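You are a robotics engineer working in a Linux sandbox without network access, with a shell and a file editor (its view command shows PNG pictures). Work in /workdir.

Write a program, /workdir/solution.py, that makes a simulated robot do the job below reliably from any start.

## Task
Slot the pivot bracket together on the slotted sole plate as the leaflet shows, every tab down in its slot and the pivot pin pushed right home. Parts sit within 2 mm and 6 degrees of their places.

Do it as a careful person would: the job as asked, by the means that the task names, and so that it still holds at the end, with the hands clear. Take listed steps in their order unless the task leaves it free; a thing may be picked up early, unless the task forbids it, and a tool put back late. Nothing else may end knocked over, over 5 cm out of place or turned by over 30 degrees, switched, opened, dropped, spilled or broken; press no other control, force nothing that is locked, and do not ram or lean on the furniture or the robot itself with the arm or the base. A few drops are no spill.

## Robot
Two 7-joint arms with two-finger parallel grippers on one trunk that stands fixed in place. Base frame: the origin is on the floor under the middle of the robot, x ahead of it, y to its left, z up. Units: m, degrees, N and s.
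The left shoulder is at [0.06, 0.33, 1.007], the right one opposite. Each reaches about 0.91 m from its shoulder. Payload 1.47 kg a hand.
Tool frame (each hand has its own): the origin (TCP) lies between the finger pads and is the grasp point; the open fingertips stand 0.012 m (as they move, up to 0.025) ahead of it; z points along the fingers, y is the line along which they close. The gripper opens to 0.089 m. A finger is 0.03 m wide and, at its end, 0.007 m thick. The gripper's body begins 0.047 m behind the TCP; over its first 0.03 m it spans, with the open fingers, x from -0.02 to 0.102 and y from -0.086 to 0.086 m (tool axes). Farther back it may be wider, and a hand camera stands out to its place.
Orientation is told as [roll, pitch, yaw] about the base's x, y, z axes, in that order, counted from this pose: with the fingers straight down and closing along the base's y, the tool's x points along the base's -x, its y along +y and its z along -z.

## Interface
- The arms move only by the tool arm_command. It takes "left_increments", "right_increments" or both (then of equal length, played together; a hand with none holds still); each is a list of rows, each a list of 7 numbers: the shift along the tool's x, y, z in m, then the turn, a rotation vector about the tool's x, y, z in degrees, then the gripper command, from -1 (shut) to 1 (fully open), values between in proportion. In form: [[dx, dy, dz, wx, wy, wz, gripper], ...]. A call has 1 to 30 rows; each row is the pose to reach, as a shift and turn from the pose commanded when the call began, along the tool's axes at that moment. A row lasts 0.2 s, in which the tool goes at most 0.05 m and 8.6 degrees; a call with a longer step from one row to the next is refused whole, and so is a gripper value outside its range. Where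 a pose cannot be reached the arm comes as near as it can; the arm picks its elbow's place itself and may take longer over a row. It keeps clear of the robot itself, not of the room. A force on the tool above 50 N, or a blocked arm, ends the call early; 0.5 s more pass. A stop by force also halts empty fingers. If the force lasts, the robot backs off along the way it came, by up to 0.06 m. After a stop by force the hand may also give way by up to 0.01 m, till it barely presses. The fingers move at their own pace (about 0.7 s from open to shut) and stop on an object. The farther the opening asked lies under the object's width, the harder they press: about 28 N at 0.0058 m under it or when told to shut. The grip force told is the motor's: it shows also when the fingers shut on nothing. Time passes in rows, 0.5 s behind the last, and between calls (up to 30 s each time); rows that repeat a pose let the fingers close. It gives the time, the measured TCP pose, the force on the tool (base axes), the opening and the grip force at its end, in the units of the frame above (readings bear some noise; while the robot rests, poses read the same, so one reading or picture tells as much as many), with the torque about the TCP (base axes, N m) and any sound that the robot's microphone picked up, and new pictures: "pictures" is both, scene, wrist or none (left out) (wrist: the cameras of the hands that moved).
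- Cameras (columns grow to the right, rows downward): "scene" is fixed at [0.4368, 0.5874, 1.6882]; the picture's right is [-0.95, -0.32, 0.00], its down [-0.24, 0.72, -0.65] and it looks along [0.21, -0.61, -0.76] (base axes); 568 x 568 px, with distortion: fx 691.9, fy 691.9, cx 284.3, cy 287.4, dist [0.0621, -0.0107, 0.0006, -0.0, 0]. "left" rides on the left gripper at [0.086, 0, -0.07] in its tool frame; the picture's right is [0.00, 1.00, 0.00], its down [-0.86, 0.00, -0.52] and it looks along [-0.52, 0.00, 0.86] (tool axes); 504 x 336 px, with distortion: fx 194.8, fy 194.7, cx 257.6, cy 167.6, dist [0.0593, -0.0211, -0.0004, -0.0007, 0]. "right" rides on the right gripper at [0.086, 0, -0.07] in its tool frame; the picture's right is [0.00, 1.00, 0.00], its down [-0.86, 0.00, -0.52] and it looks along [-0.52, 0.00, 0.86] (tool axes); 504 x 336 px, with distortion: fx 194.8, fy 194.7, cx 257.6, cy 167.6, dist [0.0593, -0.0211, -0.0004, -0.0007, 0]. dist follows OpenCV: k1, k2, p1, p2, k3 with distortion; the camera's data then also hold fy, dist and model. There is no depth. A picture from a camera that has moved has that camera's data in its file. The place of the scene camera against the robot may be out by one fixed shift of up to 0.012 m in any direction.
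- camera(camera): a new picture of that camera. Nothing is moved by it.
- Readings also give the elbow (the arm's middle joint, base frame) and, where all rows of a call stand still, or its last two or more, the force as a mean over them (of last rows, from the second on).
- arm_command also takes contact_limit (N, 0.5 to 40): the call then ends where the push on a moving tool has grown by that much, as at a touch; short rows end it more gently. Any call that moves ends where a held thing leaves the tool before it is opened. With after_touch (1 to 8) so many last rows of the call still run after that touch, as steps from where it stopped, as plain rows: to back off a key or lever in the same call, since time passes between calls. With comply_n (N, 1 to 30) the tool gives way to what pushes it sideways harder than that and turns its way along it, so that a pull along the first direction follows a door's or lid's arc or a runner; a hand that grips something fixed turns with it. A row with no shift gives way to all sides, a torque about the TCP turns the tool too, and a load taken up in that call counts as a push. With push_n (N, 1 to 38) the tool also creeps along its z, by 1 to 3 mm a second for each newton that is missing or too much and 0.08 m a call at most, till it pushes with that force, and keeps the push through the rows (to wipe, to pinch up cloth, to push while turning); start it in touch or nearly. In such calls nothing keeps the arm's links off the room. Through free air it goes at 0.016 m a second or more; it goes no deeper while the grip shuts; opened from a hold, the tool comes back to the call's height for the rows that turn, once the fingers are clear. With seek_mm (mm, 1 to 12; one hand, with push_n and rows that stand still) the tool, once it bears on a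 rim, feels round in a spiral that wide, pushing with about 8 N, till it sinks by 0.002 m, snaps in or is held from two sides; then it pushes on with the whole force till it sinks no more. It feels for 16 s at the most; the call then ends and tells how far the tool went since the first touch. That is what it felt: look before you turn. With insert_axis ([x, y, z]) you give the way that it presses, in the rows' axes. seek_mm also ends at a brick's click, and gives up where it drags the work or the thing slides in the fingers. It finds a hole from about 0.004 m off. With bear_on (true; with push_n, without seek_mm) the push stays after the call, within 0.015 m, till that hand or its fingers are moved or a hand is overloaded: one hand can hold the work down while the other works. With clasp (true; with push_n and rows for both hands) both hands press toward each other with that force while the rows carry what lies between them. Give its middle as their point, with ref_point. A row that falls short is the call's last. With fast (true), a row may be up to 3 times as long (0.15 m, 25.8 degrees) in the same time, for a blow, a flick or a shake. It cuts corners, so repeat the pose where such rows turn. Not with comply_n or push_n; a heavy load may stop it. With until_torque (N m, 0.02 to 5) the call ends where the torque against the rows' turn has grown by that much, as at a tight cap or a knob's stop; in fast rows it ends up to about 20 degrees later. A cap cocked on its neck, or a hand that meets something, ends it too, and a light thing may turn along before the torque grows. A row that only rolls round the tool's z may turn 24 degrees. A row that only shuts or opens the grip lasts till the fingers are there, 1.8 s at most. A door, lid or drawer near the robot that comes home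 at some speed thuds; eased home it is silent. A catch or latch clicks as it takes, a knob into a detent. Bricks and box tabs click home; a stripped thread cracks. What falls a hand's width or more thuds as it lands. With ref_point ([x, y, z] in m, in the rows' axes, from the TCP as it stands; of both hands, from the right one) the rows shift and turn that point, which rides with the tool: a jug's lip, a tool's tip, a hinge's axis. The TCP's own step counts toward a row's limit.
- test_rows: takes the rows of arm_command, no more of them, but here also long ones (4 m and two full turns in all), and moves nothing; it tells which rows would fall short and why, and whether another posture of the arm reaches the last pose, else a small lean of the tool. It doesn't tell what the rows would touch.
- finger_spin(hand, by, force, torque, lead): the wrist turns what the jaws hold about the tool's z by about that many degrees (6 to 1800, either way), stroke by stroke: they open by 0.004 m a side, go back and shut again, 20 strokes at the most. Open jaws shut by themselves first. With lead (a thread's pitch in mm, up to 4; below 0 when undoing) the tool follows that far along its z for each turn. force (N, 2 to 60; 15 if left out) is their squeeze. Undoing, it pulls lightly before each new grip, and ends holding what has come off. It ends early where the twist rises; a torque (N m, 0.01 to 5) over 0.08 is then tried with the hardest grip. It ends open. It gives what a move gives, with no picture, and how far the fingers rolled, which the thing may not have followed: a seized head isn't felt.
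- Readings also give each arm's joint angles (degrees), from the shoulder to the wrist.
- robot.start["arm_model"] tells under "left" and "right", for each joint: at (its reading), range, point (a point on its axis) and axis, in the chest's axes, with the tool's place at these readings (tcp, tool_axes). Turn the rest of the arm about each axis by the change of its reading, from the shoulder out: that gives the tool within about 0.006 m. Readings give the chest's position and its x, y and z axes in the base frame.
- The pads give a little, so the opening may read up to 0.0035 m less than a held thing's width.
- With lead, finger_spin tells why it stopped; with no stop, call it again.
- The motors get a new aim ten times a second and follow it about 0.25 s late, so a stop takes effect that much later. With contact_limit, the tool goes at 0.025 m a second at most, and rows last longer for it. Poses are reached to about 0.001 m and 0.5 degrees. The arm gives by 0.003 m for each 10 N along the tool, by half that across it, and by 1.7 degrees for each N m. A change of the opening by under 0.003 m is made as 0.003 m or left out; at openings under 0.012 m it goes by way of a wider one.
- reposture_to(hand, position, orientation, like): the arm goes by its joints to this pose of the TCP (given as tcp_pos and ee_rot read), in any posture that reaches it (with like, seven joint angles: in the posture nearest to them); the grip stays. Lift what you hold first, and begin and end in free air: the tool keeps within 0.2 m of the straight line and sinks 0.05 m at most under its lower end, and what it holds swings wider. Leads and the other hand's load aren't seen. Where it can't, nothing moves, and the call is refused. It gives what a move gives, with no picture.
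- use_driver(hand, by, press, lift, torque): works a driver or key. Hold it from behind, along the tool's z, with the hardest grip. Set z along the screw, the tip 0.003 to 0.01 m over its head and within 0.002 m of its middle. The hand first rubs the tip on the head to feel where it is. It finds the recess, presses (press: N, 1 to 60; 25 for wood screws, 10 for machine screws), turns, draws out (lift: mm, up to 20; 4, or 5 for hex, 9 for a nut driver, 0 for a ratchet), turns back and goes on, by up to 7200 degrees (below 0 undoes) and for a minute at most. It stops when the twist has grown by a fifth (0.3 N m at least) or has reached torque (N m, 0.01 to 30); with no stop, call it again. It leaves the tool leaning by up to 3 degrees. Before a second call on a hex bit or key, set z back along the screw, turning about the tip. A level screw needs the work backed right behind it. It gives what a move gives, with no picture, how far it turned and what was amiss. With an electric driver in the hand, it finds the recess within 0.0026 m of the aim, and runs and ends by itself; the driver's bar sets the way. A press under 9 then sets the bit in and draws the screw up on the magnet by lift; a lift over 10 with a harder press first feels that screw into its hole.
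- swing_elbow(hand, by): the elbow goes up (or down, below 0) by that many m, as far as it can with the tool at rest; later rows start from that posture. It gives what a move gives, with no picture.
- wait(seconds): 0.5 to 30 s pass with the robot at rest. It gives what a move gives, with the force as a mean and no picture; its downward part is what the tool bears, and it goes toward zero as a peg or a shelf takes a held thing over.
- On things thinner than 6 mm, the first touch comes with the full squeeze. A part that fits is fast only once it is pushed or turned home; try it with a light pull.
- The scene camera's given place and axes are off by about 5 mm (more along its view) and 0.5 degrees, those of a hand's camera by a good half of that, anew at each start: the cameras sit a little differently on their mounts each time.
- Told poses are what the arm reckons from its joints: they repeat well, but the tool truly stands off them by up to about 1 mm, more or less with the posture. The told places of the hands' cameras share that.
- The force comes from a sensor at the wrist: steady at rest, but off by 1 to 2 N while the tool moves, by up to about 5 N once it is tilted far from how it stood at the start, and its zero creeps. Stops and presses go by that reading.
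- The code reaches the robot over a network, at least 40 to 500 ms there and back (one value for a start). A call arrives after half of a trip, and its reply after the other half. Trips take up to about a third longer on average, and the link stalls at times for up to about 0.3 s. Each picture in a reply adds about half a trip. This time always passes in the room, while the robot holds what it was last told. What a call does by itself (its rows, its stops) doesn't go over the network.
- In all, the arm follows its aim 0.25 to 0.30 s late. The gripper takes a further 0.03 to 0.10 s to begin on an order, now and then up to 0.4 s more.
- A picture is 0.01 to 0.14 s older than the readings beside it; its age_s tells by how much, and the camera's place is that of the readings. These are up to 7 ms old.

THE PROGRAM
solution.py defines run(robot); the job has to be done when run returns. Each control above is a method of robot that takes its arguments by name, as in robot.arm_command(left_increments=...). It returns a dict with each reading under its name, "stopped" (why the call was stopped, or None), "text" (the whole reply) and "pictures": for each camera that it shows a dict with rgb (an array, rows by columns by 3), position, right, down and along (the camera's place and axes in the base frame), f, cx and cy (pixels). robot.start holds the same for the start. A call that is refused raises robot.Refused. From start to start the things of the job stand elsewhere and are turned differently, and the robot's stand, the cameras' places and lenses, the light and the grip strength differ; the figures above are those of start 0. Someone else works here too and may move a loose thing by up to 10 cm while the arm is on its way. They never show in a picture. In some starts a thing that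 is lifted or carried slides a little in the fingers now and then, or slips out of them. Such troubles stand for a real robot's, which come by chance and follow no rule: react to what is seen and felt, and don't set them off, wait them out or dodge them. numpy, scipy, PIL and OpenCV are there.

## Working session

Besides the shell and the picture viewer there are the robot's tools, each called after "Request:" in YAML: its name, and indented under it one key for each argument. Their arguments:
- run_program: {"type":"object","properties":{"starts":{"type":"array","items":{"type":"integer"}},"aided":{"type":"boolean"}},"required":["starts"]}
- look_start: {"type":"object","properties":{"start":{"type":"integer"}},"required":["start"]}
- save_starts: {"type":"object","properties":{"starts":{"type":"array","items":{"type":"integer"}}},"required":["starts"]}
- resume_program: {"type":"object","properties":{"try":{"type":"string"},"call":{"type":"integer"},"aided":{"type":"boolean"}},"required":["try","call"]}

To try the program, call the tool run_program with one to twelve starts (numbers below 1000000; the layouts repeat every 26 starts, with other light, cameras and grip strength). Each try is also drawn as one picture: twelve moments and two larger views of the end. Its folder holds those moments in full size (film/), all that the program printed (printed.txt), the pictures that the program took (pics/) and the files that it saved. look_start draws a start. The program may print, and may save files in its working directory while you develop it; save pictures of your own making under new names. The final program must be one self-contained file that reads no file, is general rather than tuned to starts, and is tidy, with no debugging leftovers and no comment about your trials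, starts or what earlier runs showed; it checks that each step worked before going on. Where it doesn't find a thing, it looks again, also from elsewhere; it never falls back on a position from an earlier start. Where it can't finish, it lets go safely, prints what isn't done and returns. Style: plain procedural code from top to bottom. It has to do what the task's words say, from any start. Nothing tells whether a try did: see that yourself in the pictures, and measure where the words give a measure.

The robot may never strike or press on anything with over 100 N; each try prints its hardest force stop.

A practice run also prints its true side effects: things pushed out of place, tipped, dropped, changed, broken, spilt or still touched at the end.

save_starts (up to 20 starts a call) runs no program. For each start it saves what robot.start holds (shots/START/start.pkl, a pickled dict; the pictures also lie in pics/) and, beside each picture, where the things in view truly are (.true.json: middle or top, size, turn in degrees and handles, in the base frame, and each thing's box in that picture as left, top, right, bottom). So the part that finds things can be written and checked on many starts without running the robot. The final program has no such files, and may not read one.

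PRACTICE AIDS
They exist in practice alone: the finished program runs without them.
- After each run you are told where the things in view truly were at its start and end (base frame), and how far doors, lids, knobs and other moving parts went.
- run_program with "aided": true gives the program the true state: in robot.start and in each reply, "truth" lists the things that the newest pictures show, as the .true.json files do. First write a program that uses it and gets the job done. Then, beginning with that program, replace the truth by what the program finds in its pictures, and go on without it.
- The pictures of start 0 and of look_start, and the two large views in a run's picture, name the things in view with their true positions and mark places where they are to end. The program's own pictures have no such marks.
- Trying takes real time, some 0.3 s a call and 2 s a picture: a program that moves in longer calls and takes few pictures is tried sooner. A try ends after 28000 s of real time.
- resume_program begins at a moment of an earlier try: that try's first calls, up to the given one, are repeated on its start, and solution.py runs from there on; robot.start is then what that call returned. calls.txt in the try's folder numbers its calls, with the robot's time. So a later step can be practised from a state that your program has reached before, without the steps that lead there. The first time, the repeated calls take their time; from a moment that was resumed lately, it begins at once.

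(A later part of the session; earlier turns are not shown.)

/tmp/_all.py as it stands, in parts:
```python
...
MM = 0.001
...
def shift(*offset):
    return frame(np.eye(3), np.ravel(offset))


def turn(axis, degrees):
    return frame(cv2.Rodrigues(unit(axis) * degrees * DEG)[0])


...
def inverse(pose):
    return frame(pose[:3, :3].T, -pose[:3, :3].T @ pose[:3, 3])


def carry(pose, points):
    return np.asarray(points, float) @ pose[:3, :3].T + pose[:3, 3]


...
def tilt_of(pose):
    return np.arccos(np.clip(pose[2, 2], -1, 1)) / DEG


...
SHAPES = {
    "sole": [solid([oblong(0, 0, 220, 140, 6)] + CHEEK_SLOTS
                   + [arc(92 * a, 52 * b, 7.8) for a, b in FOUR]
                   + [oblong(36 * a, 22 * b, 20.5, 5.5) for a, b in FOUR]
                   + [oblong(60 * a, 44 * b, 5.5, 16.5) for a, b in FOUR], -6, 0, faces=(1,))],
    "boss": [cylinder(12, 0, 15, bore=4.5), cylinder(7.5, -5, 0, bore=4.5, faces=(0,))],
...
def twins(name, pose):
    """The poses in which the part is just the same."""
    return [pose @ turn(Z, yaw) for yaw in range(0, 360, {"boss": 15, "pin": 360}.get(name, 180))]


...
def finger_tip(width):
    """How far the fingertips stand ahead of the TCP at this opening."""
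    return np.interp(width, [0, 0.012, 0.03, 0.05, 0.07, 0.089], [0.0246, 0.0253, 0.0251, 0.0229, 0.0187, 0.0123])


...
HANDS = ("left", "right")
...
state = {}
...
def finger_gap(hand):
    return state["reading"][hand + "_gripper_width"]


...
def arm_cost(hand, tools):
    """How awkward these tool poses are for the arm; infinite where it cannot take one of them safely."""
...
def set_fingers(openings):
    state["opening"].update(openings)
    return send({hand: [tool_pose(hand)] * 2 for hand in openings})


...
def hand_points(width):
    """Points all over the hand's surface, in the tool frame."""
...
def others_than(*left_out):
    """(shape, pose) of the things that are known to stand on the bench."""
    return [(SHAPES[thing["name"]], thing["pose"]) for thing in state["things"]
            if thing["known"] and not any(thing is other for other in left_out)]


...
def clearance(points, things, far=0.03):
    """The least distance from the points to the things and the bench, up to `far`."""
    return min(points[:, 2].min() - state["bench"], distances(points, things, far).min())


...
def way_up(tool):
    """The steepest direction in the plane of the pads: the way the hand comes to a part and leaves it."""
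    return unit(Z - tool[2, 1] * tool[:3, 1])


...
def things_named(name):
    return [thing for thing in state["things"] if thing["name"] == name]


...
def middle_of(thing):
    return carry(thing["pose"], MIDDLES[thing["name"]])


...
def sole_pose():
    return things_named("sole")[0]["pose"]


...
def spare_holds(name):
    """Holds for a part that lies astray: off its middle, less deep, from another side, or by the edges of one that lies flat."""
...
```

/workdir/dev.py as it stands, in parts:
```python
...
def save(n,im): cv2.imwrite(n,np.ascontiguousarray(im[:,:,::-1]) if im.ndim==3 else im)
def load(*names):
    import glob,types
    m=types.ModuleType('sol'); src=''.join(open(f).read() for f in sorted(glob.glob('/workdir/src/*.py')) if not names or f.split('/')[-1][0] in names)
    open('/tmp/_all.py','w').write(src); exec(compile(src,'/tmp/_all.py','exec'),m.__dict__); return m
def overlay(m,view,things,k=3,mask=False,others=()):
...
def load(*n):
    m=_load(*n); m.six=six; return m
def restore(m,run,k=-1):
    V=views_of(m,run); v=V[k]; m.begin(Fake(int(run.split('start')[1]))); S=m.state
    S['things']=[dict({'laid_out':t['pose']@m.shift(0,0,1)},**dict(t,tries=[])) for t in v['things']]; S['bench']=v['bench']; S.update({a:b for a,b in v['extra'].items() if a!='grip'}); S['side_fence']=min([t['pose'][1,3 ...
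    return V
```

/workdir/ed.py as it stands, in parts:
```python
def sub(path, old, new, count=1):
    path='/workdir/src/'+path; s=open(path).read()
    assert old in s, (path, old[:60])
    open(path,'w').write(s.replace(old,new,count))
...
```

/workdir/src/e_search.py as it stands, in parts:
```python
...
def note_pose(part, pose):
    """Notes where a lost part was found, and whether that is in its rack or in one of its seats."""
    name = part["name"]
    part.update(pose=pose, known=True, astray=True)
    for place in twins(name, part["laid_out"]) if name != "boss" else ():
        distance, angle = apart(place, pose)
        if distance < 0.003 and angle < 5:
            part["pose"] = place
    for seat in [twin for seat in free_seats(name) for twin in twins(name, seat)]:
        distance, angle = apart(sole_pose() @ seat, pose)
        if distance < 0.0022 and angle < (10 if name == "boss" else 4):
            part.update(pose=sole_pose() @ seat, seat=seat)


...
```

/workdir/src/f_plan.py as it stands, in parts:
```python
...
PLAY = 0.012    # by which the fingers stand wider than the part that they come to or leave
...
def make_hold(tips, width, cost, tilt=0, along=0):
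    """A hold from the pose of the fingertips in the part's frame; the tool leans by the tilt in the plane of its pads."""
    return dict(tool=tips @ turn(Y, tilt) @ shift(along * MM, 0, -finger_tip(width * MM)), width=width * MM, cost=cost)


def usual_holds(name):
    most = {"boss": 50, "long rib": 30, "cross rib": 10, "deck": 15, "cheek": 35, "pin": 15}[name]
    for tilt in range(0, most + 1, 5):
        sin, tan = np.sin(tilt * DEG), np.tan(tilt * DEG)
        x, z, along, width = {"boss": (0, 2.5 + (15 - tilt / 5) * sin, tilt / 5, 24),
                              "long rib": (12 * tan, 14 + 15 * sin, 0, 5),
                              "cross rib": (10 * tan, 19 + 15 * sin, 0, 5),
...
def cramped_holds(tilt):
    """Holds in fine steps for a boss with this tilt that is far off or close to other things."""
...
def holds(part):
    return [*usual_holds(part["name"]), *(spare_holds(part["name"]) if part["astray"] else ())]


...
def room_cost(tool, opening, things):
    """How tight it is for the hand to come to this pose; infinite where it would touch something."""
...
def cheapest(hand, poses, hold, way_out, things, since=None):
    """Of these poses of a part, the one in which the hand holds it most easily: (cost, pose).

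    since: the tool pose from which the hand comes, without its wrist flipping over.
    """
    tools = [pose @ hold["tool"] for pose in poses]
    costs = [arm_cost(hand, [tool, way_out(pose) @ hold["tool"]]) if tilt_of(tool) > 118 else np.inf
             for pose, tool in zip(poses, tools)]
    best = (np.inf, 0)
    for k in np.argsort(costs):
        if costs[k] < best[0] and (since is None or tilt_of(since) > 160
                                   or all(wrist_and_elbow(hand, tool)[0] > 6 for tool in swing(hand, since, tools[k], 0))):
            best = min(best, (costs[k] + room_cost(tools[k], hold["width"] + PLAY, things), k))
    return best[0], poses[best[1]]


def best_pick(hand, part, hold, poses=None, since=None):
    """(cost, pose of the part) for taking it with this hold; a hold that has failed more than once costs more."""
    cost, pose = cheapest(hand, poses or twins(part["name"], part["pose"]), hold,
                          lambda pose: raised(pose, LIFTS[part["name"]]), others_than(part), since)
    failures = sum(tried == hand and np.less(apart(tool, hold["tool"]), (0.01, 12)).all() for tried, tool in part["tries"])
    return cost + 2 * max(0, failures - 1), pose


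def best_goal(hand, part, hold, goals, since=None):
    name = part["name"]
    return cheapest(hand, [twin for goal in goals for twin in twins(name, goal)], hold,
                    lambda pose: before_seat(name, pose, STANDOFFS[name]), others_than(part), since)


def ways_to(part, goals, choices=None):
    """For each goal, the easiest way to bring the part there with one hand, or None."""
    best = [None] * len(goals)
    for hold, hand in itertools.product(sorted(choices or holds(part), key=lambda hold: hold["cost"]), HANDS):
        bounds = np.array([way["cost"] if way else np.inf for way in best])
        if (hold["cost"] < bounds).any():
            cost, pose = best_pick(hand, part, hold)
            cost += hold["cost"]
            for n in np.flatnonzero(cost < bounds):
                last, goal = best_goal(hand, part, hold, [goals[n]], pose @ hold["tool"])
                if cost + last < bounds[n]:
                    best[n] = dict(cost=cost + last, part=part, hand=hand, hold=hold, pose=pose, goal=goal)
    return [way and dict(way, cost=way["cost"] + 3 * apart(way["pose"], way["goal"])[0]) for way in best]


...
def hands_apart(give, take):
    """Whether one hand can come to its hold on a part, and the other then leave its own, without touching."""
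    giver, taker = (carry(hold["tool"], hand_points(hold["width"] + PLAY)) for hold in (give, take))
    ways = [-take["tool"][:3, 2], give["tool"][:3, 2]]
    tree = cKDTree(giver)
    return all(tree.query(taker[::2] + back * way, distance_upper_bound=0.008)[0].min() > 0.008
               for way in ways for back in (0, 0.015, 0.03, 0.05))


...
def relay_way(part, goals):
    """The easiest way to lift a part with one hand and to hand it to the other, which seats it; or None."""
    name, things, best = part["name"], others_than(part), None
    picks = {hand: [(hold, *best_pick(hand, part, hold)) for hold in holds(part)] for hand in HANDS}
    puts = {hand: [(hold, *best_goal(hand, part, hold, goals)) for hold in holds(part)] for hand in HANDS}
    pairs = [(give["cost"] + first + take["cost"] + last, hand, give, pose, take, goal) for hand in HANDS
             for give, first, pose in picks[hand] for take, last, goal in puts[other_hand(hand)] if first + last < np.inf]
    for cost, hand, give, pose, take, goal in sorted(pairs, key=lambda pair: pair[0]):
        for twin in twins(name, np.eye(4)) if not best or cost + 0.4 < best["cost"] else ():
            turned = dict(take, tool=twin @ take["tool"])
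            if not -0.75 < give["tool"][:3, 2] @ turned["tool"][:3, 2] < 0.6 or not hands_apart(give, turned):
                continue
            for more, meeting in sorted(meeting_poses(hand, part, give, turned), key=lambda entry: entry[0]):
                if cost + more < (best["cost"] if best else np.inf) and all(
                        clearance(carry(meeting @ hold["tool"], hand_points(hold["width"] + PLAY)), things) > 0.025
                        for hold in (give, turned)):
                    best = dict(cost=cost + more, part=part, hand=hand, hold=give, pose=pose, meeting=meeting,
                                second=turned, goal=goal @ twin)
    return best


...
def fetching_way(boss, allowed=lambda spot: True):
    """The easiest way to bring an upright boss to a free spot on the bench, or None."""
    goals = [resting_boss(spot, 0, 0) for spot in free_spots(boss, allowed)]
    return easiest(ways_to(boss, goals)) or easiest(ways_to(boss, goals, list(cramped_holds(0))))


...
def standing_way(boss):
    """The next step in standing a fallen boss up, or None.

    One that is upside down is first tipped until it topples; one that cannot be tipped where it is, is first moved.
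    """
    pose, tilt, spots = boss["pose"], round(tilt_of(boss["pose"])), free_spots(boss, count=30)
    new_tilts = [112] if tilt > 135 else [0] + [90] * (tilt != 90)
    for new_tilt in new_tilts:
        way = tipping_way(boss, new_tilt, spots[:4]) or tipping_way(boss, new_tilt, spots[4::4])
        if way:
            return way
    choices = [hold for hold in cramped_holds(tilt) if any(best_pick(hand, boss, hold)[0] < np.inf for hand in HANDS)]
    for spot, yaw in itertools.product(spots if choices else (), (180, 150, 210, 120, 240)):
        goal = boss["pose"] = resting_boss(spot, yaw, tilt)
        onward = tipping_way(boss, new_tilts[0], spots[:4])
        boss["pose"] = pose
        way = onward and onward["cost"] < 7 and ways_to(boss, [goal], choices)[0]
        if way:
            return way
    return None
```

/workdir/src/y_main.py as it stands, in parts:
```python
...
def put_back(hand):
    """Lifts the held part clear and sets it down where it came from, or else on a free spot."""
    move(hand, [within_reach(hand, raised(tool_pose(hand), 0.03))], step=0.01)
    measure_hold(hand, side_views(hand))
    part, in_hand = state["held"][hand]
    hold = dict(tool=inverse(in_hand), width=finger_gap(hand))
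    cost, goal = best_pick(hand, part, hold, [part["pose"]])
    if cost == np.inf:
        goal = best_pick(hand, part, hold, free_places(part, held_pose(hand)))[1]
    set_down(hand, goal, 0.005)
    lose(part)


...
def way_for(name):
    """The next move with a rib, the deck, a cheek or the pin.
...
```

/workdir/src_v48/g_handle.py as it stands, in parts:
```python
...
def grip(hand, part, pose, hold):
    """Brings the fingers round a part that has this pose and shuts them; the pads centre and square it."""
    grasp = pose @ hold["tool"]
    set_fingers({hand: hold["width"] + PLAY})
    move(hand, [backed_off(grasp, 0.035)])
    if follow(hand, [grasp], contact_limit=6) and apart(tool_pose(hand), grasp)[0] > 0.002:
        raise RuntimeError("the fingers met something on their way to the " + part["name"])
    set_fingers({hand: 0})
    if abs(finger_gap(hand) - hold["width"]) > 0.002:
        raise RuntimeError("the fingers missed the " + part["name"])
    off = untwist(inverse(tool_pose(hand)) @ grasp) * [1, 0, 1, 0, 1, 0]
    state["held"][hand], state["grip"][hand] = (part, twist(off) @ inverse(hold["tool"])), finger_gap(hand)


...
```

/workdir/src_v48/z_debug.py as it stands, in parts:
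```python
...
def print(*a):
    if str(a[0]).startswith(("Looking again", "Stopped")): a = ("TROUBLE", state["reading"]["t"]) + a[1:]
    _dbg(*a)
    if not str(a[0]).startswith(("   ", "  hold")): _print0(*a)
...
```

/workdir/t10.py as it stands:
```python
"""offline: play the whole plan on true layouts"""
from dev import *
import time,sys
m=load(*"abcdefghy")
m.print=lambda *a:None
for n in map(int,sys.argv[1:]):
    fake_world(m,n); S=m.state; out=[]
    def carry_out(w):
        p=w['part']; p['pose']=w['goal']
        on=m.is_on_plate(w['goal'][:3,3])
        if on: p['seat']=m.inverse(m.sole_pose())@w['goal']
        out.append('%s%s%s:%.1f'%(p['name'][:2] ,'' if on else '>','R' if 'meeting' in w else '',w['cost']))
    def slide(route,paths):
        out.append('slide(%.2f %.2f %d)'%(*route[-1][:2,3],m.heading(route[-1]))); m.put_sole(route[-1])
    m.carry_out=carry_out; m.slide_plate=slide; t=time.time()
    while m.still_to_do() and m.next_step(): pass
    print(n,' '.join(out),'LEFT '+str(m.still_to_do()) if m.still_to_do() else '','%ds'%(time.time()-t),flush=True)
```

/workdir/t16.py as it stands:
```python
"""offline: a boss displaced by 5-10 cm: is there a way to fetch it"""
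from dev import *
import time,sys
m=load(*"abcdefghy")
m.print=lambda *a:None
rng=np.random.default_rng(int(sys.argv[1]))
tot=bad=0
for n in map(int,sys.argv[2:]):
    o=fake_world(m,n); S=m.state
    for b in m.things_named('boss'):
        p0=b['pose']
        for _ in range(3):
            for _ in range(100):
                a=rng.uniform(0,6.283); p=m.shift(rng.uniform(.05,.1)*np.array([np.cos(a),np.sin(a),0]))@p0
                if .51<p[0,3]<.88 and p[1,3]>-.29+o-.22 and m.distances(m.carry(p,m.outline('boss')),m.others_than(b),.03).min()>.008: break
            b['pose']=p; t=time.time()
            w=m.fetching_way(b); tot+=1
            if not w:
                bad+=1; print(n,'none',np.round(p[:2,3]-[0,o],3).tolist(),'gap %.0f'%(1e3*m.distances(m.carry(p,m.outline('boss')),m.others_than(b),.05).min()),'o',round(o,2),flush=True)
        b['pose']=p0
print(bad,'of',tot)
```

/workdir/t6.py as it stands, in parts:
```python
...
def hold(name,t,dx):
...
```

View /workdir/v/a.png

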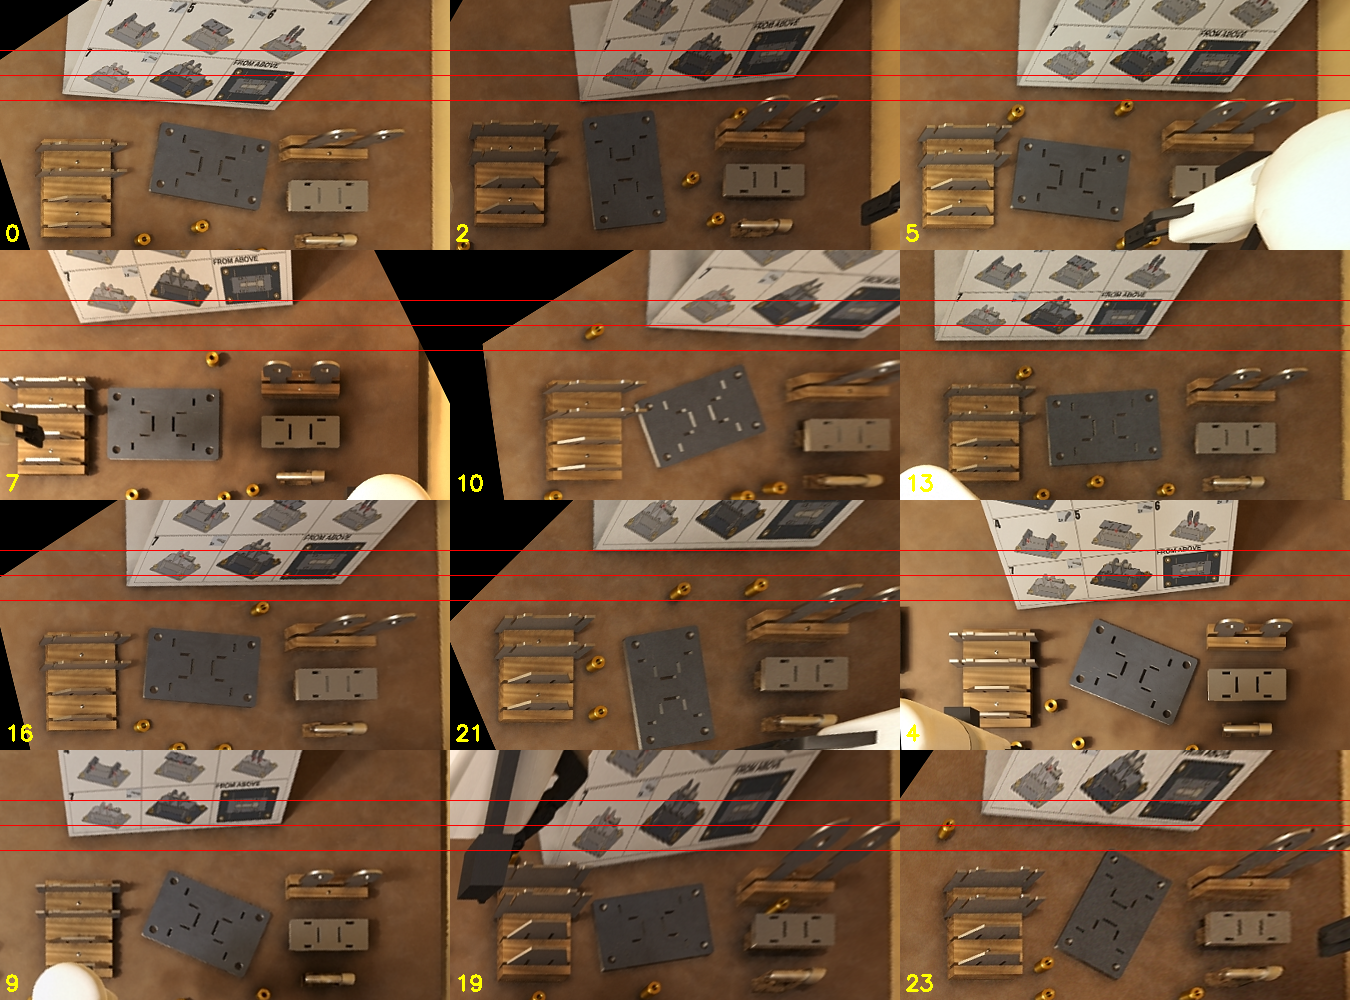

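```bash
cd /workdir && cat > q.py <<'EOF'
from ed import *
sub('e_search.py','''    part.update(pose=pose, known=True, astray=True)
''','''    part.update(pose=pose, known=True, astray=True)
    state["far_fence"] = max(state["far_fence"], middle_of(part)[0] + 0.025)
''')
EOF
python3 q.py; sed -i "s/            b\['pose'\]=p; t=time.time()/            f0=S['far_fence']; m.note_pose(b,p)/; s/            w=m.fetching_way(b); tot+=1/            w=m.fetching_way(b); tot+=1; S['far_fence']=f0/" t16.py
(timeout 560 python3 t16.py 1 0 1 2 3 4 5 6 7 8 9 10 11 12 > v/a.txt &  timeout 560 python3 t16.py 2 13 14 15 16 17 18 19 20 21 22 23 24 25 > v/b.txt; wait); cat v/a.txt v/b.txt; grep -n "TROUBLE\|part seen\|== cheek" runs/041_start148/log.txt | tail -8 | cut -c1-220; grep -c "look #" runs/041_start148/log.txt
```

```text
0 of 156
0 of 156
49:TROUBLE 103.1 a part slipped out of the fingers
136:TROUBLE 274.5 the boss is not where it was
533:   == cheek right [ 0.764 -0.333  0.796] lean 0 w 0.005 cost 3.1 to [ 0.643 -0.035  0.792]
547:TROUBLE 781.4 a part slipped out of the fingers
563:  part seen cheek [ 0.64 -0.11] 6 3565 [0.66, 0.66, 0.65, 0.65, 0.65, 0.65, 0.65, 0.65] (1100, array([ 0.679, -0.118,  0.761]), 76)
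729:TROUBLE 1126.3 the fingers missed the boss
841:  part seen cheek [ 0.68 -0.12] 6 3765 [0.77, 0.77, 0.77, 0.76, 0.76, 0.76, 0.76, 0.76] (1132, array([ 0.679, -0.117,  0.761]), 76)
858:  part seen cheek [ 0.76 -0.25] 6 4233 [0.64, 0.64, 0.64, 0.64, 0.64, 0.64, 0.64, 0.64] (895, array([ 0.765, -0.246,  0.801]), 0)
154
```

```bash
cd /workdir && cat > q.py <<'EOF'
from dev import *
m=load(*"abcdefghy")
V=restore(m,'041_start148',-1); S=m.state
ch=[t for t in m.things_named('cheek')]
for c in ch: print(c['known'],c['astray'],np.round(c['pose'][:3,3],3),round(m.tilt_of(c['pose'])))
c=min(ch,key=lambda c:c['pose'][2,3]); c['known']=True
print(np.round(m.inverse(m.sole_pose())@c['pose'],3))
th=m.others_than(c)
for play in (0.012,0.008,0.005,0.003):
    out=[]
    for h in m.spare_holds('cheek'):
        for pose in m.twins('cheek',c['pose']):
            tool=pose@h['tool']
            if m.tilt_of(tool)<118: continue
            pts=m.carry(tool,m.hand_points(h['width']+play))
            room=min(m.clearance(pts+b*m.way_up(tool),th,0.008) for b in (0,.015,.03,.05))
            out.append((round(room*1e3,1),round(h['width']*1e3),round(180-m.tilt_of(tool)),[round(m.arm_cost(hd,[tool]),1) for hd in m.HANDS]))
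    print(play,sorted(out,reverse=True)[:5])
k=[i for i,v in enumerate(V) if abs(v['t']-1200)<400][-8]
ims=[overlay(m,V[i],[(m.SHAPES['cheek'],c['pose'])],k=2) for i in (-8,-9,-10,-11)]
save('v/a.png',np.vstack([np.hstack(ims[:2]),np.hstack(ims[2:])])[::1,::1])
EOF
python3 q.py
```

```text
True True [ 0.67 -0.12  0.76] 76
False False [ 0.76 -0.25  0.8 ] 0
[[-0.97  0.15  0.17 -0.1 ]
 [-0.2  -0.22 -0.95 -0.03]
 [-0.1  -0.96  0.24  0.01]
 [ 0.    0.    0.    1.  ]]
0.012 [(np.float64(0.9), 30, 6, [inf, inf]), (np.float64(0.9), 30, 6, [inf, np.float64(0.0)]), (np.float64(0.6), 30, 6, [inf, inf]), (np.float64(0.6), 30, 6, [inf, np.float64(0.0)]), (np.float64(0.0), 52, 44, [inf, inf])]
0.008 [(np.float64(3.4), 30, 6, [inf, np.float64(0.0)]), (np.float64(3.0), 30, 6, [inf, np.float64(0.0)]), (np.float64(2.8), 30, 6, [inf, inf]), (np.float64(2.5), 30, 6, [inf, inf]), (np.float64(2.1), 30, 17, [inf, np.float64(0.2)])]
0.005 [(np.float64(3.9), 30, 6, [inf, np.float64(0.0)]), (np.float64(3.8), 30, 6, [inf, inf]), (np.float64(3.8), 30, 6, [inf, np.float64(0.0)]), (np.float64(3.5), 30, 17, [inf, np.float64(0.2)]), (np.float64(3.0), 30, 6, [inf, inf])]
0.003 [(np.float64(4.5), 30, 17, [inf, np.float64(0.2)]), (np.float64(4.3), 30, 6, [inf, inf]), (np.float64(4.3), 30, 6, [inf, np.float64(0.0)]), (np.float64(3.9), 30, 6, [inf, np.float64(0.0)]), (np.float64(3.7), 30, 17, [inf, inf])]
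```

```bash
cd /workdir && cat > q.py <<'EOF'
from ed import *
sub('f_plan.py','''    return dict(tool=tips @ turn(Y, tilt) @ shift(along * MM, 0, -finger_tip(width * MM)), width=width * MM, cost=cost)
''','''    return dict(tool=tips @ turn(Y, tilt) @ shift(along * MM, 0, -finger_tip(width * MM)),
                width=width * MM, opening=width * MM + PLAY, cost=cost)


def with_snug(holds):
    """Each of these holds, and the same with the fingers opened less wide, for where other things are close."""
    return [variant for hold in holds
            for variant in (hold, dict(hold, opening=hold["width"] + 0.007, cost=hold["cost"] + 0.8))]
''')
sub('f_plan.py','''    return [*usual_holds(part["name"]), *(spare_holds(part["name"]) if part["astray"] else ())]
''','''    usual = list(usual_holds(part["name"]))
    return with_snug([*usual, *spare_holds(part["name"])]) if part["astray"] else usual
''')
sub('f_plan.py','room_cost(tools[k], hold["width"] + PLAY, things)','room_cost(tools[k], hold["opening"], things)')
sub('f_plan.py','hand_points(hold["width"] + PLAY)) for hold in (give, take))','hand_points(hold["opening"])) for hold in (give, take))')
sub('f_plan.py','hand_points(hold["width"] + PLAY)), things) > 0.025','hand_points(hold["opening"])), things) > 0.025')
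sub('f_plan.py','ways_to(boss, goals, list(cramped_holds(0)))','ways_to(boss, goals, with_snug(cramped_holds(0)))')
sub('f_plan.py','[hold for hold in cramped_holds(tilt) if any','[hold for hold in with_snug(cramped_holds(tilt)) if any')
sub('f_plan.py','''    puts = {hand: [(hold, *best_goal(hand, part, hold, goals)) for hold in holds(part)] for hand in HANDS}''',
'''    puts = {hand: [(hold, *best_goal(hand, part, hold, goals)) for hold in holds(part)[::1 + part["astray"]]] for hand in HANDS}''')
sub('g_handle.py','set_fingers({hand: hold["width"] + PLAY})','set_fingers({hand: hold["opening"]})')
sub('y_main.py','hold = dict(tool=inverse(in_hand), width=finger_gap(hand))','hold = dict(tool=inverse(in_hand), opening=finger_gap(hand) + PLAY)')
EOF
python3 q.py; cat > q.py <<'EOF'
from dev import *
import time
m=load(*"abcdefghy")
V=restore(m,'041_start148',-1); S=m.state
for c in m.things_named('cheek'): c['known']=True
t=time.time(); w=m.way_for('cheek'); print(time.time()-t, w and (w['cost'],w['hand'],w['hold']['width'],w['hold']['opening'],'meeting' in w,w['part']['pose'][:3,3]))
EOF
python3 q.py
```

```text
1.0025653839111328 (np.float64(6.659349534778024), 'right', 0.03, 0.037, True, array([ 0.67, -0.12,  0.76]))
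```

```bash
cd /workdir && cat > q.py <<'EOF'
from ed import *
sub('f_plan.py','''    usual = list(usual_holds(part["name"]))
    return with_snug([*usual, *spare_holds(part["name"])]) if part["astray"] else usual
''','''    return [*usual_holds(part["name"]), *(spare_holds(part["name"]) if part["astray"] else ())]


def picking_holds(part):
    return with_snug(holds(part)) if part["astray"] else holds(part)
''')
sub('f_plan.py','holds(part)[::1 + part["astray"]]]','holds(part)]')
sub('f_plan.py','(hold, *best_pick(hand, part, hold)) for hold in holds(part)]','(hold, *best_pick(hand, part, hold)) for hold in picking_holds(part)]')
sub('f_plan.py','sorted(choices or holds(part)','sorted(choices or picking_holds(part)')
EOF
python3 q.py; sh build.sh; python3 t10.py 0 7
```

```text
0 bo>:0.2 slide(0.67 -0.01 -100) bo:0.5 bo:0.5 bo:0.9 bo:1.2 lo:1.3 lo:3.4 cr:1.1 cr:2.3 de:1.3 ch:3.1 ch:3.2 pi:1.8  16s
7 slide(0.65 0.03 -91) bo:0.6 bo:0.9 bo:1.2 bo:2.3 lo:1.3 lo:2.3 cr:0.9 cr:1.7 de:1.3 ch:3.1 ch:3.4 pi:1.7  13s
```

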